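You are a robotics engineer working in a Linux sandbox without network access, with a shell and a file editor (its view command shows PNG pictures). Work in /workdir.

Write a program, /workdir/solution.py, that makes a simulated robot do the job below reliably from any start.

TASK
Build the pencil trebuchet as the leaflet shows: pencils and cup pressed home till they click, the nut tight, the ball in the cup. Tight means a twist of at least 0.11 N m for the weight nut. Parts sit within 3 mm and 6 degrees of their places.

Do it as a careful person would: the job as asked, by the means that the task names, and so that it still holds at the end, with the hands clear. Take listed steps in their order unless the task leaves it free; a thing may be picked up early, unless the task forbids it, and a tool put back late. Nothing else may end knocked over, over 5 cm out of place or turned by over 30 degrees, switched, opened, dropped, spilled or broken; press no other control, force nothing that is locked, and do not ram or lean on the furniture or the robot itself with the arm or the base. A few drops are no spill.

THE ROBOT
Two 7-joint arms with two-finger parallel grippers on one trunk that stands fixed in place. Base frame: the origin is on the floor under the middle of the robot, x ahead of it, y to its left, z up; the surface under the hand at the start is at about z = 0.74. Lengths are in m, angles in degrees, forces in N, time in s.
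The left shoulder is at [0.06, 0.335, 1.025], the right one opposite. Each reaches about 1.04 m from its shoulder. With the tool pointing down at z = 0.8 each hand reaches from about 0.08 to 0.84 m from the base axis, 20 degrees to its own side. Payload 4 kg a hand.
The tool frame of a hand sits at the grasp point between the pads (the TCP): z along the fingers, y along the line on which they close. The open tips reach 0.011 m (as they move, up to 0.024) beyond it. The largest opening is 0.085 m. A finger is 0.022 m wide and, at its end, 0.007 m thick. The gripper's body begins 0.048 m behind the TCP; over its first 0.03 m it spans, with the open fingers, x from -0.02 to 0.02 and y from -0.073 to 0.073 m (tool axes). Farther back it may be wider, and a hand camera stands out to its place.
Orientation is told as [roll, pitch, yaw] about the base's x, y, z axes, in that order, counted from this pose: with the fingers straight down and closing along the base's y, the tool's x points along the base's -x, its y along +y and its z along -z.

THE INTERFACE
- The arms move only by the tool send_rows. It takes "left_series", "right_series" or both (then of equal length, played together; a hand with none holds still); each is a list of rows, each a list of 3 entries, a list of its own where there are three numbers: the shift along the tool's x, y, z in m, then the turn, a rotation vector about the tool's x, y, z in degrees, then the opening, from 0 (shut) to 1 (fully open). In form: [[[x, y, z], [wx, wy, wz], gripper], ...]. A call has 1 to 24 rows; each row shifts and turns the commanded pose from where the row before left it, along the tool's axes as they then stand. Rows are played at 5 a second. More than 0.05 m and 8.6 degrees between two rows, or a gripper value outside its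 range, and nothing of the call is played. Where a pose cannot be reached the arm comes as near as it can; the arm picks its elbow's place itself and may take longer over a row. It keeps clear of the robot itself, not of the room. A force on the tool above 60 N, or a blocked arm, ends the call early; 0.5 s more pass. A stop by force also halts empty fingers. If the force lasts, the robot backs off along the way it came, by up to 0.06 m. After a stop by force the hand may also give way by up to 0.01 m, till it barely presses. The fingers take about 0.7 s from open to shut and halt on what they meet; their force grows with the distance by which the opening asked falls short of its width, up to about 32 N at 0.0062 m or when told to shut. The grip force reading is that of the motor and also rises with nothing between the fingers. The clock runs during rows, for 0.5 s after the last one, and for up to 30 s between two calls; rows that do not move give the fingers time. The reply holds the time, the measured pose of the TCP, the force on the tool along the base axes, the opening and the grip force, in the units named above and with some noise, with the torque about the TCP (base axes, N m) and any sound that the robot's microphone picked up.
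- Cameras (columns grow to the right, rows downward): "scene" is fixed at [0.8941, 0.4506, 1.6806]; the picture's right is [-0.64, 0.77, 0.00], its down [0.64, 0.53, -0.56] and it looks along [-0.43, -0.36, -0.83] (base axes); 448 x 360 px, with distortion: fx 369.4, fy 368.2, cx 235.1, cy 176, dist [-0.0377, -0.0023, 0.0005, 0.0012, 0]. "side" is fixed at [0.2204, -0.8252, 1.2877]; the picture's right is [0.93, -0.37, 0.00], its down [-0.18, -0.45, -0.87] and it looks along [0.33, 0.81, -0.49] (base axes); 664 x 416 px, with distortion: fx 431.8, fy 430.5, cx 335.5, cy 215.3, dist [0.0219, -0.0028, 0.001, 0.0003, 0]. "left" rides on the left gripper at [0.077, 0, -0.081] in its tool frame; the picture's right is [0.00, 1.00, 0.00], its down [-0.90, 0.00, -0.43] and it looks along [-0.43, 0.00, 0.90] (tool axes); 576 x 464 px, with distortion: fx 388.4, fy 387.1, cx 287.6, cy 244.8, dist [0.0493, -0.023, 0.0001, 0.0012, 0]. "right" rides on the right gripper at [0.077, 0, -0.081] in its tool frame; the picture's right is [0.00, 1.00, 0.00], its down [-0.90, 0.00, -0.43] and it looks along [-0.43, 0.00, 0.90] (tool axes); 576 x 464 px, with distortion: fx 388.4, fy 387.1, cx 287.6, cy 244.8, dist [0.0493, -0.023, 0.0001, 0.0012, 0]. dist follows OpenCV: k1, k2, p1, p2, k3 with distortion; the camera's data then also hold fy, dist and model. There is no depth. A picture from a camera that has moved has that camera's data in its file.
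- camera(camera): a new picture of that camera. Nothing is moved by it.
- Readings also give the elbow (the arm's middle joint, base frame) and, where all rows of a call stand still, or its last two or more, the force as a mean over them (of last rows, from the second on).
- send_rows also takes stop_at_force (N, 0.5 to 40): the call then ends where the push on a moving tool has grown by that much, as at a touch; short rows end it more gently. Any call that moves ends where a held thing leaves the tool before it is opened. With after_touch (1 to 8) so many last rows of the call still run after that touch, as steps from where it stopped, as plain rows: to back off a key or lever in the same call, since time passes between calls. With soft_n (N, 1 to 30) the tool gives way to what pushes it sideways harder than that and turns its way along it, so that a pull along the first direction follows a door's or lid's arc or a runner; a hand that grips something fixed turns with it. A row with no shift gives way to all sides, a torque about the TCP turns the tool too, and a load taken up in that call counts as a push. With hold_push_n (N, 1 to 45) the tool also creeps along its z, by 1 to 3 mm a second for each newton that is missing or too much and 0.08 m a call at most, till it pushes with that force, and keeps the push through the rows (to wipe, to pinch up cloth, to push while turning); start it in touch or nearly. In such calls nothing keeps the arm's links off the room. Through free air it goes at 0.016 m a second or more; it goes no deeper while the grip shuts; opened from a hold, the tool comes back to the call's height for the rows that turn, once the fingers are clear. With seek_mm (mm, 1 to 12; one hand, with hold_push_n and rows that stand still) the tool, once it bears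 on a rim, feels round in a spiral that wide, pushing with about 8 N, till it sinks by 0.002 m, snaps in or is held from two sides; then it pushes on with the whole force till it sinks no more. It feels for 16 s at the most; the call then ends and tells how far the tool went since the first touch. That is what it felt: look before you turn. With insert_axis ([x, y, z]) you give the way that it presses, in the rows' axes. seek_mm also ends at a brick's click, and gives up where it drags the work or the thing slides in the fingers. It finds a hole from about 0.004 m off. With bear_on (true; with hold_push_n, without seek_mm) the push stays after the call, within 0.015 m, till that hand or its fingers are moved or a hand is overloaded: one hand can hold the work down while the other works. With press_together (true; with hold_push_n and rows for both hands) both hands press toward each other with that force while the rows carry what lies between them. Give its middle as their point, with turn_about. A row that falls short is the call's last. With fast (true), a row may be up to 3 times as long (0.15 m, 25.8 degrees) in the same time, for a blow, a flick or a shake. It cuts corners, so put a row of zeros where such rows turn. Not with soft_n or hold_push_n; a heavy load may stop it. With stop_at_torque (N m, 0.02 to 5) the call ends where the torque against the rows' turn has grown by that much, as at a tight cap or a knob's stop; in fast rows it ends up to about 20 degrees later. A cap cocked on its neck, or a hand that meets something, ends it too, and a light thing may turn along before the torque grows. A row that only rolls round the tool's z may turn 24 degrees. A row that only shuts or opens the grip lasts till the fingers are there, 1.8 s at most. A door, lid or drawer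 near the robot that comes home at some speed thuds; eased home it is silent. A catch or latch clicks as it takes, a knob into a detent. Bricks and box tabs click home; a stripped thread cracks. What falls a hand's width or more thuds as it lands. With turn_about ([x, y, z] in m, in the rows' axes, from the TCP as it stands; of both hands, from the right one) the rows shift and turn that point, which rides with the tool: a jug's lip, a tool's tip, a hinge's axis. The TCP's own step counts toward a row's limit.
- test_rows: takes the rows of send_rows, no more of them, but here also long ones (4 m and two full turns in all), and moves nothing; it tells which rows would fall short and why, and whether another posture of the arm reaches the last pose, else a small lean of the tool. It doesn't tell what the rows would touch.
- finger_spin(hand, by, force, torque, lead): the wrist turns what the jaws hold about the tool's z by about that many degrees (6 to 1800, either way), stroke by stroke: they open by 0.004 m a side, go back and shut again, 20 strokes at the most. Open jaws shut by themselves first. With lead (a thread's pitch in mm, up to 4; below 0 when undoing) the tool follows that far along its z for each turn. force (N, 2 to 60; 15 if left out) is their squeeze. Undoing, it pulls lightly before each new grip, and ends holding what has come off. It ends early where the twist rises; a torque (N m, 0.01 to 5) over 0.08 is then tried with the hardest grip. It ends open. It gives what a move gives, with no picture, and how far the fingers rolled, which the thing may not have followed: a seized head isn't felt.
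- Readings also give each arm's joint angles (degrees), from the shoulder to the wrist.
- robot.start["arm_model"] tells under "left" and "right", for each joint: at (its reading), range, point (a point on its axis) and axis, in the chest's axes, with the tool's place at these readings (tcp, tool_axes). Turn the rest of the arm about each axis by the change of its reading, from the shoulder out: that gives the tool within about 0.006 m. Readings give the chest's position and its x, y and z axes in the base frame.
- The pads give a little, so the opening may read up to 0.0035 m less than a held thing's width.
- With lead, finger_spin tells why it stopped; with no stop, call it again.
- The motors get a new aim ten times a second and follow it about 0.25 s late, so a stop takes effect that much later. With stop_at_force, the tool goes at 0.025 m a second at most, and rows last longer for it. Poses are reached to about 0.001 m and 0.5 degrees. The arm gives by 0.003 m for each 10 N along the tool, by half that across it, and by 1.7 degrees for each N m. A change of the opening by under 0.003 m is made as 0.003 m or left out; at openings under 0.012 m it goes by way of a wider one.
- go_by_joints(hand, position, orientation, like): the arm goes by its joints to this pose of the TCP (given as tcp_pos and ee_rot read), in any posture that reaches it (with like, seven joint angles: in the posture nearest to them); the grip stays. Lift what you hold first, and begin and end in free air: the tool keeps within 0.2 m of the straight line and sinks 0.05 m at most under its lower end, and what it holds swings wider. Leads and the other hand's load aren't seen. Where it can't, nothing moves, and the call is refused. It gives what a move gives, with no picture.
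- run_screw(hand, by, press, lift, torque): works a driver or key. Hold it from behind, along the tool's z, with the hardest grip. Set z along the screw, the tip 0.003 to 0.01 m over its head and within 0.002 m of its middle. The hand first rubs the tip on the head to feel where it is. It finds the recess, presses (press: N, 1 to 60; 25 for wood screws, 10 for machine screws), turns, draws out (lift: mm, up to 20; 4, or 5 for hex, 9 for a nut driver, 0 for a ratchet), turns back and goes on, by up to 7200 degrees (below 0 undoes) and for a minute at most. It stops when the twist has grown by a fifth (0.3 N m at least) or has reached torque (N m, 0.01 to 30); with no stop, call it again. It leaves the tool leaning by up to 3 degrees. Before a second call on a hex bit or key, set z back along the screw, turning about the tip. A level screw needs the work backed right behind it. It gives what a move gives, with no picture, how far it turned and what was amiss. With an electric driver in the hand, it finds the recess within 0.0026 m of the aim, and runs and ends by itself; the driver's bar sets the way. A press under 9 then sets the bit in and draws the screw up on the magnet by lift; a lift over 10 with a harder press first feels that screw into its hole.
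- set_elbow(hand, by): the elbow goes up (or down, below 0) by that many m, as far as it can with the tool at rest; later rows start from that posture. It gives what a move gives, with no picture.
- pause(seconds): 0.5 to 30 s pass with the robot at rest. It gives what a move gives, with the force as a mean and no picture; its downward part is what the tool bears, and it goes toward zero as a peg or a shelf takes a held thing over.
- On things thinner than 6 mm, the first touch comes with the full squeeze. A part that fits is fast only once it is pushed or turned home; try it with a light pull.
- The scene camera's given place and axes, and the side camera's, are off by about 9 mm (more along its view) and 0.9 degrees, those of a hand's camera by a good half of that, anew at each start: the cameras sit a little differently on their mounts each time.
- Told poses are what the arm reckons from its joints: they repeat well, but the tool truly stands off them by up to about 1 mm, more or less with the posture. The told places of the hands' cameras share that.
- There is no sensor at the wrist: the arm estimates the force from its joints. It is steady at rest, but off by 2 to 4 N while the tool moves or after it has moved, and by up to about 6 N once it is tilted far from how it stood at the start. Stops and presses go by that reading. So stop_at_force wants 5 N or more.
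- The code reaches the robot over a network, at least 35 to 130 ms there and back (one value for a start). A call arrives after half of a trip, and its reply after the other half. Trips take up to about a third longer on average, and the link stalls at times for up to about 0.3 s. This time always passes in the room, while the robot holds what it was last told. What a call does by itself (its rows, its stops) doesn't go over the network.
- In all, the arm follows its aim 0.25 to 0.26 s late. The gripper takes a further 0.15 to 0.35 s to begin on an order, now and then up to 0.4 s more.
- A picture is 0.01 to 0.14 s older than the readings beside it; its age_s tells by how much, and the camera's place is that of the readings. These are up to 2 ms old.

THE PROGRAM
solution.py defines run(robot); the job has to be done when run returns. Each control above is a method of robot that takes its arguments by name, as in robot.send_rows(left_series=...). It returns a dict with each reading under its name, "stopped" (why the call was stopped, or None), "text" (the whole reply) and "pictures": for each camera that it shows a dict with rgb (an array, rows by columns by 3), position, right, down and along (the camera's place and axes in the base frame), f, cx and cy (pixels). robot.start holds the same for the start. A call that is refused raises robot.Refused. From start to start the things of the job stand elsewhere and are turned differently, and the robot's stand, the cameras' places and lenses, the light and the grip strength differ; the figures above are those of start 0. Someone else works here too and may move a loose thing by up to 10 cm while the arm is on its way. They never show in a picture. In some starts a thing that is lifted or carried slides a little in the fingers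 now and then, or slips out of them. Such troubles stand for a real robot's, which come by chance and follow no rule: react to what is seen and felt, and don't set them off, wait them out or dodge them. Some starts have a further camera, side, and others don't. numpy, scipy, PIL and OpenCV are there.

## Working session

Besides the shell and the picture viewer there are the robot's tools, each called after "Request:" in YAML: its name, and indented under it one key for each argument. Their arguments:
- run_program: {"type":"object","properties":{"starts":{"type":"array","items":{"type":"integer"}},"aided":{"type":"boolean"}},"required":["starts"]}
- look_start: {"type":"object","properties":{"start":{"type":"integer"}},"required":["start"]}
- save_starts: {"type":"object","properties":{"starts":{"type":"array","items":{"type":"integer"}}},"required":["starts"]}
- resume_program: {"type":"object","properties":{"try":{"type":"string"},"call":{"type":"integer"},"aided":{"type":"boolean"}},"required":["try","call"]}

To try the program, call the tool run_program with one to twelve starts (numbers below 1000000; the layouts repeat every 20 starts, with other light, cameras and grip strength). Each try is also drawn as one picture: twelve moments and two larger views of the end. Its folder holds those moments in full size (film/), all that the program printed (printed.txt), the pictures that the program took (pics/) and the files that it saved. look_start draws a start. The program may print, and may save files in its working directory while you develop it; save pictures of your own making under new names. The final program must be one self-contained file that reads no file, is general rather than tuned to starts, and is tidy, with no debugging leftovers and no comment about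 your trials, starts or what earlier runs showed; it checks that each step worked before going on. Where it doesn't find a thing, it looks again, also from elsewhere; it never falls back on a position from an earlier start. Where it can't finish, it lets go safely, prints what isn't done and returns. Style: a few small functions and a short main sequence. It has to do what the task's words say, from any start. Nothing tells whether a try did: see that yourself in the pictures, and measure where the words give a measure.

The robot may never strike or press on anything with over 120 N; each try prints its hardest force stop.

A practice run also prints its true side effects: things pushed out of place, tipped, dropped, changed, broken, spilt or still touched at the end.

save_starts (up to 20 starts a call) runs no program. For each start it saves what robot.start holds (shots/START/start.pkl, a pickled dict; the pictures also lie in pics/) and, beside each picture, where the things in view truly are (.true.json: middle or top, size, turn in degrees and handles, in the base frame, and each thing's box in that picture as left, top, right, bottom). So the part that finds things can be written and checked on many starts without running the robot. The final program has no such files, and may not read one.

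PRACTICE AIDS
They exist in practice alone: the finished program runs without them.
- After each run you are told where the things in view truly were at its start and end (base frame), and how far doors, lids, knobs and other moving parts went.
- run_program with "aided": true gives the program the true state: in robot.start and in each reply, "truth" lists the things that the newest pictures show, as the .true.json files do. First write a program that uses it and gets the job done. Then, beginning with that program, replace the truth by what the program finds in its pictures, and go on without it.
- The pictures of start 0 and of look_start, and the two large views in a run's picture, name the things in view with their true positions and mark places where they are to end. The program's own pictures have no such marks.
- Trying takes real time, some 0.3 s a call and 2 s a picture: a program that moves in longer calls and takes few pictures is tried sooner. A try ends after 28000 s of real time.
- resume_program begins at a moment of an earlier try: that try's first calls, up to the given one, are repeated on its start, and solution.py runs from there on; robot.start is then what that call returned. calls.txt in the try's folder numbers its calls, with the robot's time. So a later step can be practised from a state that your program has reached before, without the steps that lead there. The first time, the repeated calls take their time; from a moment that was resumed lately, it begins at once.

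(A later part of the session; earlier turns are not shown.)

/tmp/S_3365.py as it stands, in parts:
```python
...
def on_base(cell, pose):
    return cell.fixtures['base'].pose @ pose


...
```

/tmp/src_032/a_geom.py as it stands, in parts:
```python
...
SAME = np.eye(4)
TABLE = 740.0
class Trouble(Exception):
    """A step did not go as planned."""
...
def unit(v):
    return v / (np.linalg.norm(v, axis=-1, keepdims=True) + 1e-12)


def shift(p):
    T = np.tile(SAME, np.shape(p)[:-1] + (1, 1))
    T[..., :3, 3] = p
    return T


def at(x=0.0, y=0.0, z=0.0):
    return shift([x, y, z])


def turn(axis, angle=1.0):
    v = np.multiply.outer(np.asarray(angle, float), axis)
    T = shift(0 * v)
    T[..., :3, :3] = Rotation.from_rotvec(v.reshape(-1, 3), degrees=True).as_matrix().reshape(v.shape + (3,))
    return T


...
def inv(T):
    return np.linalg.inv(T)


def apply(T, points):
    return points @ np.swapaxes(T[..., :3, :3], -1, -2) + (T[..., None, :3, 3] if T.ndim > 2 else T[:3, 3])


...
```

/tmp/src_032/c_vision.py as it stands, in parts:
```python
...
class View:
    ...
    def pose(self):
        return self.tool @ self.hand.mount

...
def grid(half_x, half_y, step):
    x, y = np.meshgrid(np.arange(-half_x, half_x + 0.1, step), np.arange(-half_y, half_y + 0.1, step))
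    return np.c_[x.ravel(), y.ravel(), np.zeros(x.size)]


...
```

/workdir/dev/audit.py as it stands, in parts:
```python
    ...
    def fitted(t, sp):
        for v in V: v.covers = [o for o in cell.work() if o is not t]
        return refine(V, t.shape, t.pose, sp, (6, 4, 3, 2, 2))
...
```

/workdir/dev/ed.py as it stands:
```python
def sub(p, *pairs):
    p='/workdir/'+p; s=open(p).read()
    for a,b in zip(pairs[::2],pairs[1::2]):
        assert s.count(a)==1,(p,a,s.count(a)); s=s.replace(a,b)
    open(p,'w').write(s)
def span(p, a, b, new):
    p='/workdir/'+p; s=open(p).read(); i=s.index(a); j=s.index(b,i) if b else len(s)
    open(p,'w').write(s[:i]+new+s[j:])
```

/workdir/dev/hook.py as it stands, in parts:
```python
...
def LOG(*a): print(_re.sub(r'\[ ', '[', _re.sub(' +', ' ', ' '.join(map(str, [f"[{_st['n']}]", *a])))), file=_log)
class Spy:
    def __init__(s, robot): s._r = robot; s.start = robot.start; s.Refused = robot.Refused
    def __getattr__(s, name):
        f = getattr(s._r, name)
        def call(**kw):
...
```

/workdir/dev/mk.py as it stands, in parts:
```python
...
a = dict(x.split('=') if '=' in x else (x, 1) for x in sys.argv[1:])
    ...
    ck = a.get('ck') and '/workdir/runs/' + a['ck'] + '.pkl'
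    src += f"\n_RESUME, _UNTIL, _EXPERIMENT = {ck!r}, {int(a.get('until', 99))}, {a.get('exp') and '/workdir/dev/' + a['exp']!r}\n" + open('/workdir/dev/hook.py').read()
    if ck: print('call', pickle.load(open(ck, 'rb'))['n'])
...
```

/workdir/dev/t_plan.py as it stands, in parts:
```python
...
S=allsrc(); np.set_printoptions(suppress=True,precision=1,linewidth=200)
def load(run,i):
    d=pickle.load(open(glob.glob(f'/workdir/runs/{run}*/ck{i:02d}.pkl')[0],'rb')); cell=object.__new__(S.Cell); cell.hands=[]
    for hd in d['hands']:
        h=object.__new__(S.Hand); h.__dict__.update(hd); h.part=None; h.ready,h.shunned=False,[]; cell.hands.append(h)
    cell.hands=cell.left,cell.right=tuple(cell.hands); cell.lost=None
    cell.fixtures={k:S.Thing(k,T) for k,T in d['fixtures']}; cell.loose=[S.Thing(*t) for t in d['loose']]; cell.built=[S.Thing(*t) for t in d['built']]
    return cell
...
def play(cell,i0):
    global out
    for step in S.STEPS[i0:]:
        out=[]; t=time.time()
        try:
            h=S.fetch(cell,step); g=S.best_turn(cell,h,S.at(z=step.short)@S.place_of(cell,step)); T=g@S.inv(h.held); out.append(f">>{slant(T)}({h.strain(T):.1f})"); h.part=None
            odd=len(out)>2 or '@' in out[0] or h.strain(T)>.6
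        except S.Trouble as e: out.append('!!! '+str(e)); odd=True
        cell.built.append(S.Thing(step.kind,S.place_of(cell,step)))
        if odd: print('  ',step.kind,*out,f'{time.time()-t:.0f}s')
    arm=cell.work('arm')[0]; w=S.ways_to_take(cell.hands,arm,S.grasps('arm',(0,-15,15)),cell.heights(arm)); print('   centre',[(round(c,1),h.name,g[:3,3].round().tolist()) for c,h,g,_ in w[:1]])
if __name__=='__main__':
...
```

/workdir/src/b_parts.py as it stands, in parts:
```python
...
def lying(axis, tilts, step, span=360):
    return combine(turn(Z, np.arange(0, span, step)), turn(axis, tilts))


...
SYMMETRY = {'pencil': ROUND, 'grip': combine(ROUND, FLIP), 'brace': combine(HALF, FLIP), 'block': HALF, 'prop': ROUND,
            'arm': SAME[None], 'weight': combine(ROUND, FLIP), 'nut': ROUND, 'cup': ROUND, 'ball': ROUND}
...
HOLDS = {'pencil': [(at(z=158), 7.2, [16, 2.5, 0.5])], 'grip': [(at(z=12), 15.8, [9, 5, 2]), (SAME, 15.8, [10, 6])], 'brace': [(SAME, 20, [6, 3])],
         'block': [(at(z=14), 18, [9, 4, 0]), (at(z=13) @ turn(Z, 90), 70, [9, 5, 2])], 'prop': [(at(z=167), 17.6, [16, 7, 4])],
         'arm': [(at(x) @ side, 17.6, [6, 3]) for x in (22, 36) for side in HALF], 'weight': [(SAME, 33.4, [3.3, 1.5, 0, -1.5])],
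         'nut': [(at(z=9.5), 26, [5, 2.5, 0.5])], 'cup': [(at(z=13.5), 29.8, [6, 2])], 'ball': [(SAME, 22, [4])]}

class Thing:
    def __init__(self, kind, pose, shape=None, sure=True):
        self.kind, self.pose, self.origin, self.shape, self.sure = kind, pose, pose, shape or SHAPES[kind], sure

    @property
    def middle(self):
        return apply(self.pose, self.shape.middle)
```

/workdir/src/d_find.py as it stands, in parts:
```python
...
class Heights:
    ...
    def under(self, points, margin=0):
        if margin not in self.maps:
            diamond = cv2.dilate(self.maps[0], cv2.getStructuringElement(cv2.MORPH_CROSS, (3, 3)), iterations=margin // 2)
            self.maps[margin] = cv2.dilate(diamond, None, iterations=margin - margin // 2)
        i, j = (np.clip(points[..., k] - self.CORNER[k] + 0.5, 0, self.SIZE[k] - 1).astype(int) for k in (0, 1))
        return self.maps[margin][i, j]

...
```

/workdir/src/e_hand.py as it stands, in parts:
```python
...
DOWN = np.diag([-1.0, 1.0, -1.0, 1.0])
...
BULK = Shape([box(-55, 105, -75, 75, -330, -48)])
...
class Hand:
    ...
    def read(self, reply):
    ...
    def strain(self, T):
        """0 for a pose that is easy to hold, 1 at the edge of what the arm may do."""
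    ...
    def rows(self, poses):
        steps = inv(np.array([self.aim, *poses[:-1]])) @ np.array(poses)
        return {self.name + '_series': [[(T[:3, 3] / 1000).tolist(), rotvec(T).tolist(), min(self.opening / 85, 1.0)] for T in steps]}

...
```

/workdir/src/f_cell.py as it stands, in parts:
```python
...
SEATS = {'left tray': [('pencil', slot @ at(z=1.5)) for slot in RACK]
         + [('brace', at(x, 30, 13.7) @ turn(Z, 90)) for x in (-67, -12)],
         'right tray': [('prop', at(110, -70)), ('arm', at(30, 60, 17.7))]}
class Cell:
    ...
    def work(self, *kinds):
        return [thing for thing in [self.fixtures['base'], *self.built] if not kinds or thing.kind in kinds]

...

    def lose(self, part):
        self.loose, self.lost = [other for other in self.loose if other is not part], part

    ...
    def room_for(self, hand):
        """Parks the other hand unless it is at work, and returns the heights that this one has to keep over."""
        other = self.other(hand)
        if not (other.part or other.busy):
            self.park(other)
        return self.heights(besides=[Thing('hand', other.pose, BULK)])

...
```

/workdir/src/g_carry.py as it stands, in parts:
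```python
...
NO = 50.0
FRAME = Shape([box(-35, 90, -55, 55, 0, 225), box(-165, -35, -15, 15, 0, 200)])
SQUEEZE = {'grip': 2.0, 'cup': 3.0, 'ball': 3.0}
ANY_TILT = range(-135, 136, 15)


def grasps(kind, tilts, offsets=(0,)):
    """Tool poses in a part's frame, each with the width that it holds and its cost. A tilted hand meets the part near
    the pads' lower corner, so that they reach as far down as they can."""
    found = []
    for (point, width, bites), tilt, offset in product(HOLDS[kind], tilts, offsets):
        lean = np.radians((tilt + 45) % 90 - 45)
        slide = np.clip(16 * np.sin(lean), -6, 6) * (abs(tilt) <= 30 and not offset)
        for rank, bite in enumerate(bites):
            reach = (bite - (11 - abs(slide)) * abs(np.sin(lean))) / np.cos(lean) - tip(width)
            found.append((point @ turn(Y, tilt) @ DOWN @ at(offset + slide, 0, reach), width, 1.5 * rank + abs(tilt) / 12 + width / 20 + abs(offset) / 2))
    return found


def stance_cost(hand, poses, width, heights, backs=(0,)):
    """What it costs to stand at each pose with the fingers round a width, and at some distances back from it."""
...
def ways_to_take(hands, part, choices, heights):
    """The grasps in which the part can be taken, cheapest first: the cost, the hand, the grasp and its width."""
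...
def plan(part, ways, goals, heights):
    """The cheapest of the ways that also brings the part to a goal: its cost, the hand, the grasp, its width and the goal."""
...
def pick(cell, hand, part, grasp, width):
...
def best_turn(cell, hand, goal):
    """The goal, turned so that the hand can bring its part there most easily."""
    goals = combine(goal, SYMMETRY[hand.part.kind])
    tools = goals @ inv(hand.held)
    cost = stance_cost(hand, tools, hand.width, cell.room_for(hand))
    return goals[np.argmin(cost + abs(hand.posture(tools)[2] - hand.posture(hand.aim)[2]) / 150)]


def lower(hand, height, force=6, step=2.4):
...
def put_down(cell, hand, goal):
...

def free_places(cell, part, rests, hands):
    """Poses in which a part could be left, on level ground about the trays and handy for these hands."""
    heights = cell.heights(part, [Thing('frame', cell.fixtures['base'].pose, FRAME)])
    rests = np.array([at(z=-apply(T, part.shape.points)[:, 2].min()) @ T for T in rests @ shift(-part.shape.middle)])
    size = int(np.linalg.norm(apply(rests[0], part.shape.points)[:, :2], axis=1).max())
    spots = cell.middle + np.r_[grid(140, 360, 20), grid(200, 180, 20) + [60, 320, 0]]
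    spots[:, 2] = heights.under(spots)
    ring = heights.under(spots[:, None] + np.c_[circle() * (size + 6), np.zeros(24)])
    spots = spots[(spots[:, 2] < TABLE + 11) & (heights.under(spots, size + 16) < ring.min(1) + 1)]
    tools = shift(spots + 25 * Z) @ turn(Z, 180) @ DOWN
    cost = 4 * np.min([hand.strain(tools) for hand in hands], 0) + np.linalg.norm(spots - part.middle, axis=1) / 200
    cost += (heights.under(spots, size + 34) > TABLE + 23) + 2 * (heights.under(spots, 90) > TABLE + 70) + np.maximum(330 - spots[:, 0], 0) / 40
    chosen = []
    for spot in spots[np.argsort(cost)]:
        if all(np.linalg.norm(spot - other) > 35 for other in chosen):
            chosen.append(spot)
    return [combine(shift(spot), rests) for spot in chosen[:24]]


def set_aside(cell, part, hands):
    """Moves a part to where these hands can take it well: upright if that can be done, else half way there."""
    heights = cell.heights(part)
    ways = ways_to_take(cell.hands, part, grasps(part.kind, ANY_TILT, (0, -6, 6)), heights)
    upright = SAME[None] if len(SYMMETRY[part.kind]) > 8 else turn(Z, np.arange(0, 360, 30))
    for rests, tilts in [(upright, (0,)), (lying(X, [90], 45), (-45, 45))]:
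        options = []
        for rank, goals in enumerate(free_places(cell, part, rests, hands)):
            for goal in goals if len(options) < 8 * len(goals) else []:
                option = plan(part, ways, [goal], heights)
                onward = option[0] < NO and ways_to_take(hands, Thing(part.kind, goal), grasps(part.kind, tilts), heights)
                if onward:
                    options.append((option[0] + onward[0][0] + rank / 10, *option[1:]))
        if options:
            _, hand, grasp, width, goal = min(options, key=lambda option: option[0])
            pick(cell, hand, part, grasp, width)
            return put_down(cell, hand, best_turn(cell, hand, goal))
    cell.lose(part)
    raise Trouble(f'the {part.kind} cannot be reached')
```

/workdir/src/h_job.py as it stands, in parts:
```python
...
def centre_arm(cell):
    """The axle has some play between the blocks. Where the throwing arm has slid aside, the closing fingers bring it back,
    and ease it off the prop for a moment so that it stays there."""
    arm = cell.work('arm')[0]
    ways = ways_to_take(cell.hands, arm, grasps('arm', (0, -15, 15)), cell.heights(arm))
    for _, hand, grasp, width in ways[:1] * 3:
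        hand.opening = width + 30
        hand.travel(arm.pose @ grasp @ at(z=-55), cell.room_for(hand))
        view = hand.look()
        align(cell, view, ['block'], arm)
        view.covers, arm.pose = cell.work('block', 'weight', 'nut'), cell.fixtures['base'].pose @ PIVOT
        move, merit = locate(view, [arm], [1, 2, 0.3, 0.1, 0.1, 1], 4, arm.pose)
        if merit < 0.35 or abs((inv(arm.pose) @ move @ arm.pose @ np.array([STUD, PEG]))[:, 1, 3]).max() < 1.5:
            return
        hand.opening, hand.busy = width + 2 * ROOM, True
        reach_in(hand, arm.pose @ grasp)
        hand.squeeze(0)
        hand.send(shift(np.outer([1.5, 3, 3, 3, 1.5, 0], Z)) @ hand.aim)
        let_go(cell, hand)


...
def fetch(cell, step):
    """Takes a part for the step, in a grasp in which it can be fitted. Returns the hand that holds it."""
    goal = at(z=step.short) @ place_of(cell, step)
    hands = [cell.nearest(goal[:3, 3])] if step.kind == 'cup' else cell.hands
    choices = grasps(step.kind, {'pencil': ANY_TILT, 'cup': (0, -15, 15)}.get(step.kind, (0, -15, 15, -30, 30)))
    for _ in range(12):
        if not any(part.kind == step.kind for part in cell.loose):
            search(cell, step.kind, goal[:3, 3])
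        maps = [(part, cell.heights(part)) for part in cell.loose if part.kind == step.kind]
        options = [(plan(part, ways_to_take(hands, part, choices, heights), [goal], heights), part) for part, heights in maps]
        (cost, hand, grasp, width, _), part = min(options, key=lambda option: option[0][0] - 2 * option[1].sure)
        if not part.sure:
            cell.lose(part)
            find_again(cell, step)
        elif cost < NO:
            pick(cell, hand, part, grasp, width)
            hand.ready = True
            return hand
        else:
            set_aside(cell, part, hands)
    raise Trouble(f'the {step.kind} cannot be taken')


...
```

```bash
cd /workdir/dev; cat mk.py; cat > /tmp/e.py <<'E'
import sys; sys.path.insert(0,'/workdir/dev')
from ed import *
sub('src/b_parts.py','''

class Thing:''','''
# Holds that only serve to move a long part that has fallen over.
SIDE_HOLDS = {'pencil': [(at(z=z) @ turn(Y, 90), 7.2, [2.5, 0.5]) for z in (87, 55, 120, 20)],
              'prop': [(at(z=z) @ turn(Y, 90), 11.2, [6, 3]) for z in (70, 35, 110)],
              'brace': [(at(x), 20, [4.5, 2]) for x in (-28, 44)]}


class Thing:''')
sub('src/g_carry.py','def grasps(kind, tilts, offsets=(0,)):','def grasps(holds, tilts, offsets=(0,)):','product(HOLDS[kind], tilts','product(holds, tilts',
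 'ANY_TILT = range(-135, 136, 15)','SOME_TILT, ANY_TILT = (0, -15, 15, -30, 30), range(-135, 136, 15)',
 '''    cost = stance_cost(hand, tools, hand.width, cell.room_for(hand))
''','''    cost = stance_cost(hand, tools, hand.width, cell.room_for(hand))
    for nut in cell.work('nut'):  # the other hand needs room over it
        cost += 10 * (np.linalg.norm((apply(tools, BULK.points) - nut.middle)[..., :2], axis=-1).min(1) < 100)
''')
span('src/g_carry.py','def free_places',None,'''def free_places(cell, part, rests, hands):
    """Poses in which a part could be left, spot by spot, on level ground about the trays and handy for these hands."""
    heights = cell.heights(part, [Thing('frame', cell.fixtures['base'].pose, FRAME)])
    rests = np.array([at(z=-apply(T, part.shape.points)[:, 2].min()) @ T for T in rests @ shift(-part.shape.middle)])
    outline = apply(rests, part.shape.points[::len(part.shape.points) // 70 + 1]) * [1, 1, 0]
    spots = cell.middle + np.r_[grid(140, 360, 20), grid(200, 180, 20) + [60, 320, 0]]
    spots[:, 2] = heights.under(spots)
    floor = heights.under(spots[:, None, None] + outline + 6 * unit(outline)).min(-1)
    free = heights.under(spots[:, None, None] + outline, 16).max(-1) < np.minimum(floor + 1, TABLE + 11)
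    tools = shift(spots + 25 * Z) @ turn(Z, 180) @ DOWN
    cost = 4 * np.min([hand.strain(tools) for hand in hands], 0) + np.linalg.norm(spots - part.middle, axis=1) / 200
    cost += (heights.under(spots, 50) > TABLE + 23) + 2 * (heights.under(spots, 90) > TABLE + 70) + np.maximum(330 - spots[:, 0], 0) / 40
    chosen = []
    for i in np.argsort(cost):
        if free[i].any() and all(np.linalg.norm(spots[i] - spots[j]) > 35 for j in chosen):
            chosen.append(i)
    return [shift(spots[i]) @ rests[free[i]] for i in chosen[:24]]


def set_aside(cell, part, hands):
    """Moves a part to where these hands can take it well: upright if that can be done, else half way there."""
    heights, holds = cell.heights(part), HOLDS[part.kind]
    choices = grasps(holds, ANY_TILT, (0, -6, 6)) + grasps(SIDE_HOLDS.get(part.kind, []), SOME_TILT)
    ways = ways_to_take(cell.hands, part, choices, heights)
    upright = SAME[None] if len(SYMMETRY[part.kind]) > 8 else turn(Z, np.arange(0, 360, 30))
    for rests, tilts in [(upright, (0,)), (lying(X, [90], 45), (-45, 45))][part.kind == 'pencil':]:
        options = []
        for rank, goals in enumerate(free_places(cell, part, rests, hands)):
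            for goal in goals if len(options) < 8 * len(rests) else []:
                option = plan(part, ways, [goal], heights)
                onward = option[0] < NO and ways_to_take(hands, Thing(part.kind, goal), grasps(holds, tilts), heights)
                if onward:
                    options.append((option[0] + onward[0][0] + rank / 10, *option[1:]))
        if options:
            _, hand, grasp, width, goal = min(options, key=lambda option: option[0])
            pick(cell, hand, part, grasp, width)
            return put_down(cell, hand, best_turn(cell, hand, goal))
    cell.lose(part)
    raise Trouble(f'the {part.kind} cannot be reached')
''')
sub('src/h_job.py',"grasps('arm', (0, -15, 15))","grasps(HOLDS['arm'], (0, -15, 15))",
 "choices = grasps(step.kind, {'pencil': ANY_TILT, 'cup': (0, -15, 15)}.get(step.kind, (0, -15, 15, -30, 30)))","choices = grasps(HOLDS[step.kind], {'pencil': ANY_TILT, 'cup': (0, -15, 15)}.get(step.kind, SOME_TILT))",
 '''"""Takes a part for the step, in a grasp in which it can be fitted. Returns the hand that holds it."""''','''"""Takes a part for the step, in a grasp in which it can be fitted, and returns the hand that holds it.
    One that has fallen onto the base comes first, before it is fenced in."""''',
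 "option[0][0] - 2 * option[1].sure)","option[0][0] - 2 * option[1].sure - 99 * cell.on_base(option[1]))")
sub('src/f_cell.py','''    def lose(self''','''    def on_base(self, part):
        return (abs(apply(inv(self.fixtures['base'].pose) @ part.pose, part.shape.points)[:, :2]) < [125, 70]).all(1).any()

    def lose(self''')
sub('dev/t_plan.py',"S.grasps('arm',","S.grasps(S.HOLDS['arm'],")
open('/workdir/dev/hook.py','a').write('''_send = Hand.send
def _send2(self, poses, **how):
    if 'drops' not in _st:
        rng = _st['rng'] = np.random.default_rng(int(abs(self.first[:3, 3]).sum() * 100)); _st['drops'] = [int(rng.choice(g)) for g in _DROPS]; _st['drops'] and LOG('drops', _st['drops'])
    if self.part and self.ready and _st.get('step') in _st['drops'] and len(poses) > 8:
        _st['drops'].remove(_st['step']); k = int(_st['rng'].integers(4, 9)); rows = self.rows(poses[:k + 2])
        for r in rows[self.name + '_series'][k:]: r[2] = min((self.width + 25) / 85, 1)
        self.read(self.robot.send_rows(**rows)); self.aim = self.pose; self.read(self.robot.pause(seconds=1))
        raise Trouble('dropped on purpose')
    return _send(self, poses, **how)
Hand.send = _send2
''')
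E
python3 /tmp/e.py
```

```text
"""mk.py [final] [ck=path] [until=n] [exp=file]"""
import sys, glob, pickle
a = dict(x.split('=') if '=' in x else (x, 1) for x in sys.argv[1:])
src = ''.join(open(f).read() for f in sorted(glob.glob('/workdir/src/*.py')))
if 'final' not in a:
    ck = a.get('ck') and '/workdir/runs/' + a['ck'] + '.pkl'
    src += f"\n_RESUME, _UNTIL, _EXPERIMENT = {ck!r}, {int(a.get('until', 99))}, {a.get('exp') and '/workdir/dev/' + a['exp']!r}\n" + open('/workdir/dev/hook.py').read()
    if ck: print('call', pickle.load(open(ck, 'rb'))['n'])
open('/workdir/solution.py', 'w').write(src); compile(src, 'solution.py', 'exec'); print(len(src.splitlines()), 'lines')
```

```bash
cd /workdir/dev; python3 - <<'E'
from ed import *
sub('dev/mk.py','''    if ck: print''','''    src += f"_DROPS = {[[int(i) for i in g.split(',')] for g in a.get('drop', '').split('/') if g]}\\n"
    if ck: print''')
E
cat > /tmp/t.py <<'E'
import sys; sys.path.insert(0,'/workdir/dev')
from t_plan import *
for i in (2,3):
    c=load('041_start89',i); play(c,i) if i==2 else None
c=load('041_start89',3); play(c,3)
c=load('041_start89',2); c.built.pop(); c.loose.append(S.Thing('pencil',c.fixtures['left tray'].pose@S.SEATS['left tray'][2][1])); play(c,1)
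play(load('041_start86',0),0); play(load('038_start81',0),0)
E
python3 /tmp/t.py 2>&1 | cut -c1-220
```

```text
   pencil l45(0.1)@[483.  -1.] >>45(0.3) 0s
   centre [(np.float64(0.9), 'right', [22.0, 0.0, 19.0])]
   pencil l19(0.0) >0(0.0)[617. 367.]t90 l45(0.5)@[617. 367.] >>45(0.0) 1s
   centre [(np.float64(0.9), 'right', [22.0, 0.0, 19.0])]
   pencil l45(0.1)@[483.  -1.] >>45(0.1) 0s
   centre [(np.float64(0.9), 'right', [22.0, 0.0, 19.0])]
   grip l46(0.8)@[579. 489.] >45(0.0)[543. 496.]t0 l0(0.0) >>0(0.0) 1s
   cup r1(0.6)@[ 739. -209.] >0(0.7)[423. -44.]t0 l0(0.0) >>0(0.0) 0s
   centre [(np.float64(0.9), 'left', [22.0, 0.0, 19.0])]
   grip l17(0.0) >15(0.0)[623. 285.]t90 l45(0.0)@[623. 285.] >45(0.3)[663. 285.]t0 l0(0.0) >>0(0.0) 4s
   block l10(0.6)@[329. 397.] >>0(0.4) 0s
   centre [(np.float64(0.9), 'right', [22.0, 0.0, 19.0])]
```

```bash
cd /workdir/dev; python3 mk.py until=4 drop=0,1/2,3
```

```text
1591 lines
```

Request:
run_program:
  starts: [1009,1002,1015,1016]
  aided: true

```text
start 1009: the program ran to its end; ended at 1560 s after 1011 calls; force stops 0; side effects: none; picture: runs/042_start1009/film.png
truly, at the start (base frame, m): trebuchet base middle [0.42, -0.067, 0.751], turned -89.0 degrees; pencil grip middle [0.274, 0.193, 0.766], turned 147.0 degrees; pencil grip middle [0.58, 0.206, 0.757], turned -86.0 degrees; pencil grip middle [0.558, 0.058, 0.757], turned 117.0 degrees; pencil grip middle [0.355, 0.354, 0.757], turned 4.0 degrees; cross brace middle [0.388, 0.228, 0.762], turned 0.0 degrees; bearing block middle [0.528, 0.336, 0.759], turned -174.0 degrees; cross brace middle [0.333, 0.228, 0.762], turned 0.0 degrees; bearing block middle [0.254, -0.151, 0.759], turned 99.0 degrees; red prop middle [0.5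, -0.418, 0.835], turned -93.0 degrees; throwing arm middle [0.393, -0.282, 0.79], turned -3.0 degrees; steel weight middle [0.57, -0.129, 0.744], turned 8.0 degrees; steel weight middle [0.304, -0.285, 0.753], turned 87.0 degrees; steel weight middle [0.519, -0.534, 0.744], turned 16.0 degrees; cork ball middle [0.445, -0.372, 0.76], turned 7.0 degrees; green pencil middle [0.515, 0.276, 0.838], turned -90.0 degrees
truly, at the end (base frame, m): trebuchet base middle [0.42, -0.067, 0.751], turned -89.0 degrees; pencil grip middle [0.274, 0.193, 0.766], turned 147.0 degrees; pencil grip middle [0.58, 0.206, 0.757], turned -86.0 degrees; pencil grip middle [0.558, 0.058, 0.757], turned 117.0 degrees; pencil grip middle [0.355, 0.354, 0.757], turned 4.0 degrees; cross brace middle [0.388, 0.228, 0.762], turned 0.0 degrees; bearing block middle [0.528, 0.336, 0.759], turned -174.0 degrees; cross brace middle [0.333, 0.228, 0.762], turned 0.0 degrees; bearing block middle [0.254, -0.151, 0.759], turned 99.0 degrees; red prop middle [0.5, -0.418, 0.835], turned -93.0 degrees; throwing arm middle [0.393, -0.282, 0.79], turned -3.0 degrees; steel weight middle [0.57, -0.129, 0.744], turned 8.0 degrees; steel weight middle [0.304, -0.285, 0.753], turned 87.0 degrees; steel weight middle [0.519, -0.534, 0.744], turned 16.0 degrees; cork ball middle [0.445, -0.372, 0.76], turned 7.0 degrees; green pencil middle [0.515, 0.276, 0.838], turned -89.0 degrees
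Try 1 to fit the pencil: dropped on purpose.
Try 2 to fit the pencil: the fingers missed the pencil.
Try 3 to fit the pencil: the pencil did not go in.
Try 4 to fit the pencil: the pencil did not go in.
Try 5 to fit the pencil: the pencil did not go in.
Try 6 to fit the pencil: the pencil did not go in.
Try 7 to fit the pencil: a part slipped in the fingers.
Try 8 to fit the pencil: the pencil did not click.
Try 9 to fit the pencil: the pencil did not click.
Try 10 to fit the pencil: a pencil is not to be found.
Try 11 to fit the pencil: the pencil is not where it was.
Try 12 to fit the pencil: a pencil is not to be found.
Not done: fit the pencil, fit the pencil, fit the pencil, fit the pencil.
step 0 calls 1011 t 1559.6 cpu 358

start 1002: the program ran to its end; ended at 1078 s after 727 calls; force stops 0; side effects: none; picture: runs/042_start1002/film.png
truly, at the start (base frame, m): trebuchet base middle [0.415, 0.022, 0.751], turned -90.0 degrees; pencil grip middle [0.565, 0.296, 0.757], turned 90.0 degrees; pencil grip middle [0.528, 0.123, 0.757], turned -48.0 degrees; pencil grip middle [0.517, 0.003, 0.757], turned -30.0 degrees; pencil grip middle [0.595, 0.379, 0.757], turned 33.0 degrees; cross brace middle [0.388, 0.328, 0.762], turned 0.0 degrees; bearing block middle [0.44, 0.441, 0.749], turned 10.0 degrees; cross brace middle [0.333, 0.328, 0.762], turned 0.0 degrees; bearing block middle [0.254, 0.232, 0.768], turned -49.0 degrees; red prop middle [0.502, -0.304, 0.835], turned -88.0 degrees; throwing arm middle [0.384, -0.178, 0.79], turned 2.0 degrees; steel weight middle [0.308, -0.07, 0.744], turned 83.0 degrees; steel weight middle [0.547, -0.217, 0.75], turned 131.0 degrees; steel weight middle [0.254, -0.426, 0.744], turned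 -45.0 degrees; cork ball middle [0.233, -0.02, 0.751], turned 115.0 degrees; green pencil middle [0.515, 0.376, 0.838], turned -90.0 degrees
truly, at the end (base frame, m): trebuchet base middle [0.415, 0.022, 0.751], turned -90.0 degrees; pencil grip middle [0.565, 0.296, 0.757], turned 90.0 degrees; pencil grip middle [0.528, 0.123, 0.757], turned -48.0 degrees; pencil grip middle [0.517, 0.003, 0.757], turned -30.0 degrees; pencil grip middle [0.595, 0.379, 0.757], turned 33.0 degrees; cross brace middle [0.388, 0.328, 0.762], turned 0.0 degrees; bearing block middle [0.44, 0.441, 0.749], turned 10.0 degrees; cross brace middle [0.333, 0.328, 0.762], turned 0.0 degrees; bearing block middle [0.254, 0.232, 0.768], turned -49.0 degrees; red prop middle [0.502, -0.304, 0.835], turned -88.0 degrees; throwing arm middle [0.384, -0.178, 0.79], turned 2.0 degrees; steel weight middle [0.308, -0.07, 0.744], turned 83.0 degrees; steel weight middle [0.547, -0.217, 0.75], turned 131.0 degrees; steel weight middle [0.254, -0.426, 0.744], turned -45.0 degrees; cork ball middle [0.233, -0.02, 0.751], turned 115.0 degrees; green pencil middle [0.373, -0.002, 0.834], turned -150.0 degrees
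Try 1 to fit the pencil: dropped on purpose.
Try 1 to fit the pencil: the left arm has no way to where it should go.
Try 2 to fit the pencil: the fingers missed the pencil.
Try 3 to fit the pencil: the fingers missed the pencil.
Try 4 to fit the pencil: the fingers missed the pencil.
Try 5 to fit the pencil: a part slipped in the fingers.
Try 6 to fit the pencil: the fingers missed the pencil.
Try 7 to fit the pencil: the fingers missed the pencil.
Try 8 to fit the pencil: the pencil cannot be reached.
Try 9 to fit the pencil: the fingers missed the pencil.
Try 10 to fit the pencil: the fingers missed the pencil.
Try 11 to fit the pencil: the fingers missed the pencil.
Try 12 to fit the pencil: the fingers missed the pencil.
Not done: fit the pencil.
step 3 calls 727 t 1077.6 cpu 144

start 1015: the program ran to its end; ended at 702 s after 508 calls; force stops 0; side effects: none; picture: runs/042_start1015/film.png
truly, at the start (base frame, m): trebuchet base middle [0.465, 0.022, 0.751], turned -90.0 degrees; pencil grip middle [0.638, 0.207, 0.757], turned -143.0 degrees; pencil grip middle [0.377, 0.49, 0.757], turned 127.0 degrees; pencil grip middle [0.319, 0.161, 0.757], turned 74.0 degrees; pencil grip middle [0.576, -0.012, 0.757], turned 40.0 degrees; cross brace middle [0.438, 0.328, 0.762], turned 0.0 degrees; bearing block middle [0.46, 0.199, 0.768], turned 100.0 degrees; cross brace middle [0.383, 0.328, 0.762], turned 0.0 degrees; bearing block middle [0.312, -0.003, 0.759], turned 169.0 degrees; red prop middle [0.56, -0.318, 0.835], turned -89.0 degrees; throwing arm middle [0.445, -0.189, 0.79], turned 1.0 degrees; steel weight middle [0.33, -0.06, 0.744], turned 32.0 degrees; steel weight middle [0.572, -0.458, 0.744], turned 13.0 degrees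; steel weight middle [0.294, -0.313, 0.751], turned -99.0 degrees; cork ball middle [0.34, -0.392, 0.751], turned -100.0 degrees; green pencil middle [0.565, 0.376, 0.838], turned -90.0 degrees
truly, at the end (base frame, m): trebuchet base middle [0.465, 0.022, 0.751], turned -90.0 degrees; pencil grip middle [0.638, 0.207, 0.757], turned -143.0 degrees; pencil grip middle [0.377, 0.49, 0.757], turned 127.0 degrees; pencil grip middle [0.319, 0.161, 0.757], turned 74.0 degrees; pencil grip middle [0.576, -0.012, 0.757], turned 40.0 degrees; cross brace middle [0.438, 0.328, 0.762], turned 0.0 degrees; bearing block middle [0.46, 0.201, 0.768], turned 98.0 degrees; cross brace middle [0.383, 0.328, 0.762], turned 0.0 degrees; bearing block middle [0.312, -0.003, 0.759], turned 169.0 degrees; red prop middle [0.56, -0.318, 0.835], turned -89.0 degrees; throwing arm middle [0.445, -0.189, 0.79], turned 1.0 degrees; steel weight middle [0.33, -0.06, 0.744], turned 32.0 degrees; steel weight middle [0.572, -0.458, 0.744], turned 13.0 degrees; steel weight middle [0.294, -0.313, 0.751], turned -99.0 degrees; cork ball middle [0.34, -0.392, 0.751], turned -100.0 degrees; green pencil middle [0.423, -0.002, 0.834], turned -135.0 degrees
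Try 1 to fit the pencil: dropped on purpose.
Try 1 to fit the pencil: the fingers missed the pencil.
Try 2 to fit the pencil: the fingers missed the pencil.
Try 3 to fit the pencil: dropped on purpose.
Try 4 to fit the pencil: the pencil cannot be reached.
Try 5 to fit the pencil: the pencil cannot be reached.
Try 6 to fit the pencil: the pencil cannot be reached.
Try 7 to fit the pencil: the pencil cannot be reached.
Try 8 to fit the pencil: the pencil cannot be reached.
Try 9 to fit the pencil: the pencil cannot be reached.
Try 10 to fit the pencil: the pencil cannot be reached.
Try 11 to fit the pencil: the pencil cannot be reached.
Try 12 to fit the pencil: the pencil cannot be reached.
Not done: fit the pencil.
step 3 calls 508 t 701.7 cpu 124

start 1016: the program ran to its end; ended at 1033 s after 719 calls; force stops 0; side effects: none; picture: runs/042_start1016/film.png
truly, at the start (base frame, m): trebuchet base middle [0.533, 0.075, 0.751], turned -94.0 degrees; pencil grip middle [0.521, 0.22, 0.755], turned -112.0 degrees; pencil grip middle [0.701, 0.438, 0.757], turned -57.0 degrees; pencil grip middle [0.413, 0.179, 0.757], turned -160.0 degrees; pencil grip middle [0.334, 0.338, 0.757], turned 71.0 degrees; cross brace middle [0.488, 0.378, 0.762], turned 0.0 degrees; bearing block middle [0.677, 0.273, 0.759], turned -97.0 degrees; cross brace middle [0.433, 0.378, 0.762], turned 0.0 degrees; bearing block middle [0.663, 0.196, 0.759], turned 154.0 degrees; red prop middle [0.61, -0.273, 0.835], turned -90.0 degrees; throwing arm middle [0.496, -0.143, 0.79], turned 0.0 degrees; steel weight middle [0.369, 0.055, 0.744], turned -72.0 degrees; steel weight middle [0.331, -0.097, 0.744], turned 14.0 degrees; steel weight middle [0.456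, -0.186, 0.753], turned 85.0 degrees; cork ball middle [0.384, -0.237, 0.76], turned -38.0 degrees; green pencil middle [0.615, 0.426, 0.838], turned -90.0 degrees
truly, at the end (base frame, m): trebuchet base middle [0.534, 0.075, 0.751], turned -94.0 degrees; pencil grip middle [0.522, 0.22, 0.754], turned -128.0 degrees; pencil grip middle [0.701, 0.438, 0.757], turned -57.0 degrees; pencil grip middle [0.413, 0.179, 0.757], turned -160.0 degrees; pencil grip middle [0.334, 0.338, 0.757], turned 71.0 degrees; cross brace middle [0.488, 0.378, 0.762], turned 0.0 degrees; bearing block middle [0.677, 0.273, 0.759], turned -97.0 degrees; cross brace middle [0.433, 0.378, 0.762], turned 0.0 degrees; bearing block middle [0.663, 0.196, 0.759], turned 154.0 degrees; red prop middle [0.61, -0.273, 0.835], turned -90.0 degrees; throwing arm middle [0.496, -0.143, 0.79], turned 0.0 degrees; steel weight middle [0.369, 0.055, 0.744], turned -72.0 degrees; steel weight middle [0.331, -0.097, 0.744], turned 14.0 degrees; steel weight middle [0.456, -0.186, 0.753], turned 85.0 degrees; cork ball middle [0.384, -0.237, 0.76], turned -38.0 degrees; green pencil middle [0.49, 0.054, 0.834], turned -139.0 degrees
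Try 1 to fit the pencil: dropped on purpose.
Try 1 to fit the pencil: dropped on purpose.
Try 2 to fit the pencil: the fingers missed the pencil.
Try 3 to fit the pencil: the fingers missed the pencil.
Try 1 to fit the pencil: the fingers missed the pencil.
Try 2 to fit the pencil: the fingers missed the pencil.
Try 3 to fit the pencil: the fingers missed the pencil.
Try 4 to fit the pencil: the fingers missed the pencil.
Try 5 to fit the pencil: the fingers missed the pencil.
The trebuchet is built.
step 3 calls 719 t 1033.0 cpu 130
```

```bash
cd /workdir/runs; grep -h -B12 "TROUBLE the fingers missed the pencil" 042_start1016/log.txt | cut -c1-150 | head -28; echo; grep -h -E "locate .* pencil|TROUBLE the f|force=8" 042_start1002/log.txt 042_start1015/log.txt | grep -B2 "TROUBLE" | cut -c1-130 | head -40
```

```text
[298] send l1 [518.8 79. 788.6] r[0.3 -44.5 75.1] F[1.1 -1.1 -0.2] w0.0 g31.0 | 
[299] send l1 [518.9 79. 788.6] r[0.3 -44.5 75.1] F[1.2 -0.9 -0.4] w0.0 g31.6 | 
[300] send l1 [518.8 79. 788.6] r[0.3 -44.5 75.1] F[1.5 -1.1 -0.2] w14.7 g0.1 | 
[301] send l1 [518.8 79. 788.6] r[0.3 -44.5 75.1] F[1.5 -1. -0.2] w14.7 g0.1 | 
[302] send l1 [518.9 79. 788.7] r[0.3 -44.5 75.1] F[1.1 -0.7 0.6] w0.0 g30.8 | 
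[303] send l1 [518.8 79. 788.6] r[0.3 -44.5 75.1] F[1.1 -0.7 0.7] w0.0 g31.3 | 
[304] send l1 [518.8 79. 788.6] r[0.3 -44.5 75.1] F[1.2 -0.8 0.6] w14.7 g0.1 | 
[305] send l1 [518.8 79. 788.6] r[0.3 -44.5 75.1] F[1.1 -0.7 0.7] w14.7 g0.0 | 
[306] send l1 [518.8 79. 788.6] r[0.3 -44.5 75.1] F[-0.4 -0.8 1.4] w0.0 g31.4 | 
[307] send l1 [518.8 79. 788.6] r[0.3 -44.5 75.1] F[-0.3 -0.8 1.4] w0.0 g31.3 | 
[308] send l1 [518.8 79. 788.6] r[0.3 -44.5 75.1] F[-0.4 -0.7 1.4] w14.7 g0.0 | 
[309] send l1 [518.8 79. 788.6] r[0.3 -44.5 75.1] F[-0.4 -0.9 1.4] w14.7 g0.2 | 
[309] TROUBLE the fingers missed the pencil
--
[334] send l1 [551.4 208. 792.5] r[0.4 0.6 76.1] F[-1.4 0.2 10.3] w0.0 g28.9 | 
[335] send l1 [551.4 208. 792.5] r[0.3 0.6 76.1] F[-1.2 0.1 10.3] w0.0 g28.7 | 
[336] send l1 [551.5 208.1 792.2] r[0.5 0.5 76.1] F[0.7 0.3 0.4] w14.7 g0.0 | 
[337] send l1 [551.5 208.1 792.4] r[0.5 0.5 76.1] F[0.6 0.2 0.4] w14.7 g0.0 | 
[338] send l1 [551.6 208. 792.7] r[0.5 0.6 76.1] F[-0.3 -1.1 1.8] w0.0 g31.3 | 
[339] send l1 [551.6 208. 792.7] r[0.5 0.6 76.1] F[-0.2 -1.1 1.8] w0.0 g31.3 | 
[340] send l1 [551.5 208.1 792.9] r[0.5 0.6 76.1] F[-1.2 -1.4 2.2] w14.7 g0.4 | 
[341] send l1 [551.5 208.1 792.9] r[0.5 0.6 76.1] F[-1.4 -1.4 2.1] w14.7 g0.2 | 
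[342] send l1 [551.4 208.1 793.3] r[0.5 0.6 76.1] F[0.2 0. 3.5] w0.0 g31.0 | 
[343] send l1 [551.3 208.2 793.3] r[0.5 0.6 76.1] F[0.1 0. 3.6] w0.0 g30.8 | 
[344] send l1 [551.2 208.2 792.8] r[0.6 0.6 76.1] F[-1.2 -0.6 3.9] w14.7 g0.8 | 
[345] send l1 [551.2 208.2 792.8] r[0.5 0.6 76.1] F[-1.1 -0.6 3.9] w14.7 g0.2 | 
[345] TROUBLE the fingers missed the pencil
--

[290] locate 0290_l pencil 1 merit 0.64 at [414. 489.7 743. ] d [-0.3 -0.3 0. ] rot [-0. 0. 0.]
[295] send l9 force=8 [447.7 489.3 767. ] r[-2.1 0.6 180. ] F[1.2 1.6 0.9] w15.1 g0.1 | 
[307] TROUBLE the fingers missed the pencil
--
[362] locate 0362_l pencil 1 merit 0.57 at [354.9 510. 743.9] d [-0.2 0.2 0. ] rot [-0. 0. -0.2]
[366] send l9 force=8 [450.4 511.3 768.3] r[4.7 -44.9 176.9] F[0.1 2.5 0.7] w14.9 g0.1 | 
[378] TROUBLE the fingers missed the pencil
[399] locate 0399_l pencil 1 merit 0.53 at [349.6 511. 743.9] d [0.2 1.5 0. ] rot [0. 0. 0.9]
[403] send l9 force=8 [349.8 512.6 767.8] r[3.4 -0.1 -179.8] F[-0.9 2.9 2.4] w14.9 g0.1 | 
[415] TROUBLE the fingers missed the pencil
--
[468] locate 0468_l pencil 1 merit 0.63 at [350.1 519.2 743.6] d [0.4 0.2 0.1] rot [-0. 0. -0.3]
[471] send l9 force=8 [357.9 520.3 770.2] r[4. -30. 178.6] F[-1. 0.9 1.7] w14.9 g0.0 | 
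[483] TROUBLE the fingers missed the pencil
--
[539] locate 0539_l pencil 1 merit 0.49 at [531.3 530.6 738.8] d [-3.5 -0.1 0. ] rot [-0. 0. 0.2]
[543] send l9 force=8 [581.7 479.6 768.1] r[0.8 -14.1 134.8] F[-1.1 0.7 1.5] w14.9 g0.0 | 
[555] TROUBLE the fingers missed the pencil
[592] locate 0592_l pencil 1 merit 0.70 at [533.1 528.7 740.8] d [-1.5 -1.4 -0. ] rot [0. 0. 1.3]
[596] send l9 force=8 [592.8 467.8 769.3] r[2.7 27.9 -43.2] F[0.5 1.5 2. ] w14.9 g0.1 | 
[608] TROUBLE the fingers missed the pencil
[628] locate 0628_l pencil 1 merit 0.62 at [539. 534.9 743.6] d [-0.2 0.1 0. ] rot [0. 0. 0.]
[632] send l9 force=8 [598.5 472.2 770.7] r[-4.4 -29.8 137.6] F[0.6 0.8 2.8] w14.9 g0.1 | 
[644] TROUBLE the fingers missed the pencil
[665] locate 0665_l pencil 1 merit 0.68 at [544.9 540.2 743.7] d [0.2 -0.8 -0. ] rot [0. 0. 0.]
[670] send l9 force=8 [595.1 490.1 766.4] r[1.6 0.4 -44. ] F[2. 1.6 1.9] w14.9 g0.1 | 
[682] TROUBLE the fingers missed the pencil
[704] locate 0704_l pencil 1 merit 0.72 at [546.7 542.9 743.9] d [-0.2 -0.3 -0. ] rot [0. 0. 0.2]
[709] send l9 force=8 [597.3 492.9 766. ] r[1.1 -0.1 -43.9] F[1.1 -0.3 1.1] w14.9 g0.1 | 
[721] TROUBLE the fingers missed the pencil
--
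[294] locate 0294_l pencil 1 merit 0.52 at [650. 363.6 743.2] d [-0. -0.1 -0. ] rot [0. -0. 0.1]
[298] send l9 force=8 [649.8 268.3 767.5] r[-0.6 -45.1 90.4] F[-2. -2.8 -4. ] w15.6 g0.0 | 
[310] TROUBLE the fingers missed the pencil
[331] locate 0331_l pencil 1 merit 0.67 at [651.4 373. 745.5] d [1.1 -0.1 -0. ] rot [0. 0. -0.8]
[336] send l9 force=8 [650.8 278.4 765.8] r[-1.5 46.1 -92. ] F[-1.3 -3.1 -2.2] w14.8 g0.0 | 
[348] TROUBLE the fingers missed the pencil
```

```bash
cd /workdir/runs; sed -n '/^\[294\] locate/,/^\[303\]/p' 042_start1015/log.txt | cut -c1-130; echo; sed -n '/^\[290\] locate/,/^\[299\]/p' 042_start1002/log.txt | cut -c1-130; echo;  sed -n '/^\[704\] locate/,/^\[713\]/p' 042_start1002/log.txt | cut -c1-130; grep -h -A3 -E "force=8" 042_start10{15,16,09}/log.txt | grep -E "l1 .* w[3-9]\.[0-9] g[1-4][0-9]" | grep -v " 9[0-9][0-9]\.[0-9]*\]" | cut -c1-120 | head -20; python3 - <<'E'
import cv2,numpy as np
fs=['042_start1015/o0294_l.jpg','042_start1002/o0290_l.jpg','042_start1002/o0704_l.jpg']
cv2.imwrite('/tmp/m.png',np.hstack([cv2.resize(cv2.imread(f),None,fx=.5,fy=.5,interpolation=cv2.INTER_AREA) for f in fs]))
E
```

```text
[294] locate 0294_l pencil 1 merit 0.52 at [650. 363.6 743.2] d [-0. -0.1 -0. ] rot [0. -0. 0.1]
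[295] send l5 [648. 242.6 792.6] r[-0.7 -45.1 90.4] F[-1.6 -3.1 -3.5] w15.6 g0.0 | 
[296] send l4 [649.6 243.1 792.3] r[-0.7 -45. 90.4] F[-1.8 -3.6 -3.3] w15.6 g0.1 | 
[297] send l4 [649.1 243.6 792.5] r[-0.6 -45. 90.4] F[-1.3 -2.8 -2.9] w15.6 g0.0 | 
[298] send l9 force=8 [649.8 268.3 767.5] r[-0.6 -45.1 90.4] F[-2. -2.8 -4. ] w15.6 g0.0 | 
[299] send l1 [649.8 268.2 767.5] r[-0.6 -45. 90.4] F[-2.1 -3.2 -3.8] w0.0 g31.5 | 
[300] send l1 [649.7 268.2 767.4] r[-0.6 -45.1 90.3] F[-2.1 -3.2 -3.9] w0.0 g31.1 | 
[301] send l1 [649.8 268.1 768.5] r[-0.6 -45. 90.3] F[-1.7 -3.4 -4. ] w14.8 g0.0 | 
[302] send l1 [649.7 268.1 768.4] r[-0.6 -45.1 90.3] F[-1.6 -3.4 -3.9] w14.8 g0.0 | 
[303] send l1 [649.7 268.1 768.4] r[-0.6 -45.1 90.3] F[-1.7 -3.3 -4.1] w0.0 g31.3 | 

[290] locate 0290_l pencil 1 merit 0.64 at [414. 489.7 743. ] d [-0.3 -0.3 0. ] rot [-0. 0. 0.]
[291] send l5 [446.7 488. 801.5] r[-2. 0.6 180. ] F[0.8 2.7 1.7] w15.1 g0.2 | 
[292] send l4 [447. 487. 802.4] r[-2.1 0.6 180. ] F[0.2 1.5 1.5] w15.1 g0.0 | 
[293] send l4 [445.6 487.8 802.2] r[-2. 0.6 180. ] F[0.8 0.9 1.5] w15.1 g0.0 | 
[294] send l4 [447.6 487.6 802.6] r[-2.1 0.6 180. ] F[0.8 2.2 0.9] w15.1 g0.0 | 
[295] send l9 force=8 [447.7 489.3 767. ] r[-2.1 0.6 180. ] F[1.2 1.6 0.9] w15.1 g0.1 | 
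[296] send l1 [448. 489.2 770.2] r[-2.1 0.7 -180. ] F[0.2 1.5 6.9] w2.7 g17.2 | 
[297] send l1 [448.1 489.2 770.2] r[-2.1 0.7 -180. ] F[0.3 1.5 7. ] w2.4 g17.1 | 
[298] send l1 [448.3 489.2 771.1] r[-2. 0.6 180. ] F[1.1 1.7 1.6] w14.9 g0.2 | 
[299] send l1 [448.4 489.1 771.2] r[-2. 0.6 180. ] F[1.2 1.5 1.5] w14.9 g0.1 | 

[704] locate 0704_l pencil 1 merit 0.72 at [546.7 542.9 743.9] d [-0.2 -0.3 -0. ] rot [0. 0. 0.2]
[705] send l5 [596.5 494.2 800.8] r[1.2 -0.1 -43.9] F[0.3 2.3 0.5] w14.9 g0.0 | 
[706] send l4 [596.7 493. 800.9] r[1.1 -0.1 -43.9] F[0.6 2.2 2. ] w14.9 g0.1 | 
[707] send l4 [596.5 492.8 800.6] r[1.1 -0.1 -43.9] F[1.5 1.4 1.4] w14.9 g0.1 | 
[708] send l4 [596.5 493. 801.4] r[1.1 -0.1 -43.9] F[0.9 2.2 1. ] w14.9 g0.0 | 
[709] send l9 force=8 [597.3 492.9 766. ] r[1.1 -0.1 -43.9] F[1.1 -0.3 1.1] w14.9 g0.1 | 
[710] send l1 [598.5 493.1 770.6] r[1.3 -0.2 -43.9] F[-0.3 0.3 7.3] w0.0 g12.9 | 
[711] send l1 [598.5 493.1 770.5] r[1.3 -0.2 -43.9] F[-0.4 0.4 7.4] w0.0 g12.8 | 
[712] send l1 [598.5 493.2 770.8] r[1.3 -0.2 -43.9] F[-0.1 0.7 0.9] w14.9 g0.0 | 
[713] send l1 [598.5 493.2 770.8] r[1.3 -0.2 -43.9] F[-0.1 0.9 1. ] w14.9 g0.0 | 
[264] send l1 [365.7 164.2 765. ] r[0.7 -0.1 177.4] F[-0.8 -0.7 -1. ] w8.0 g38.9 | 
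[265] send l1 [365.7 164.2 765.1] r[0.7 -0.1 177.4] F[-0.8 -0.7 -1.1] w8.0 g38.8 | 
[375] send l1 [649.8 285.9 766. ] r[-2.3 -44.8 91.2] F[-1.6 -3.5 -2.6] w8.0 g39.0 | 
[376] send l1 [649.8 285.9 766. ] r[-2.3 -44.8 91.2] F[-1.6 -3.5 -2.6] w8.0 g38.9 | 
[181] send l1 [503.5 77.3 787.5] r[-1.2 -45.1 62.4] F[0. -1.4 1.4] w8.0 g38.7 | 
[182] send l1 [503.5 77.3 787.5] r[-1.2 -45.1 62.4] F[-0.1 -1.4 1.5] w8.0 g38.7 | 
[371] send l1 [562.2 241.3 783.5] r[32.5 0.4 76.4] F[-0.5 -2.6 0.5] w7.1 g38.8 | 
[372] send l1 [562.2 241.3 783.5] r[32.5 0.4 76.4] F[-0.4 -2.7 0.7] w7.1 g39.1 | 
[438] send l1 [378.9 548.9 766.7] r[1.3 -1.1 179.8] F[0.9 0.1 2.6] w7.1 g38.8 | 
[439] send l1 [378.8 548.9 766.7] r[1.3 -1.1 179.8] F[1.1 0.3 2.4] w7.1 g39.0 | 
[577] send l1 [443.8 554.1 767.8] r[1.7 -28.5 -1.7] F[-1. 0.1 2.1] w8.0 g39.3 | 
[578] send l1 [443.8 554. 767.8] r[1.7 -28.5 -1.7] F[-0.9 0.1 2.1] w8.0 g38.2 | 
[688] send l1 [554.6 505.7 767.5] r[-0.4 -30.1 134.4] F[-0.3 -1.4 0.9] w8.0 g39.3 | 
[689] send l1 [554.6 505.7 767.6] r[-0.4 -30.1 134.4] F[-0.3 -1.4 0.9] w8.0 g38.9 | 
[247] send l1 [390.7 15.9 796.1] r[19.2 38. 60.7] F[-1.2 -0.4 0. ] w7.3 g39.2 | 
[248] send l1 [390.7 15.9 796. ] r[19.2 38. 60.7] F[-1.3 -0.4 0.1] w7.3 g38.9 | 
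[306] send l1 [388.9 14.6 796.4] r[18.7 36.8 60.2] F[-3.4 -0.5 0.6] w7.3 g39.0 | 
[307] send l1 [388.9 14.6 796.4] r[18.7 36.8 60.2] F[-3.5 -0.5 0.6] w7.3 g39.0 | 
[410] send l1 [389.5 13.6 798.9] r[19.6 32.9 59.8] F[-1.5 -0.7 -1.6] w7.3 g38.5 | 
[411] send l1 [389.5 13.7 798.9] r[19.6 32.9 59.8] F[-1.5 -0.7 -1.5] w7.3 g38.6 | 
```

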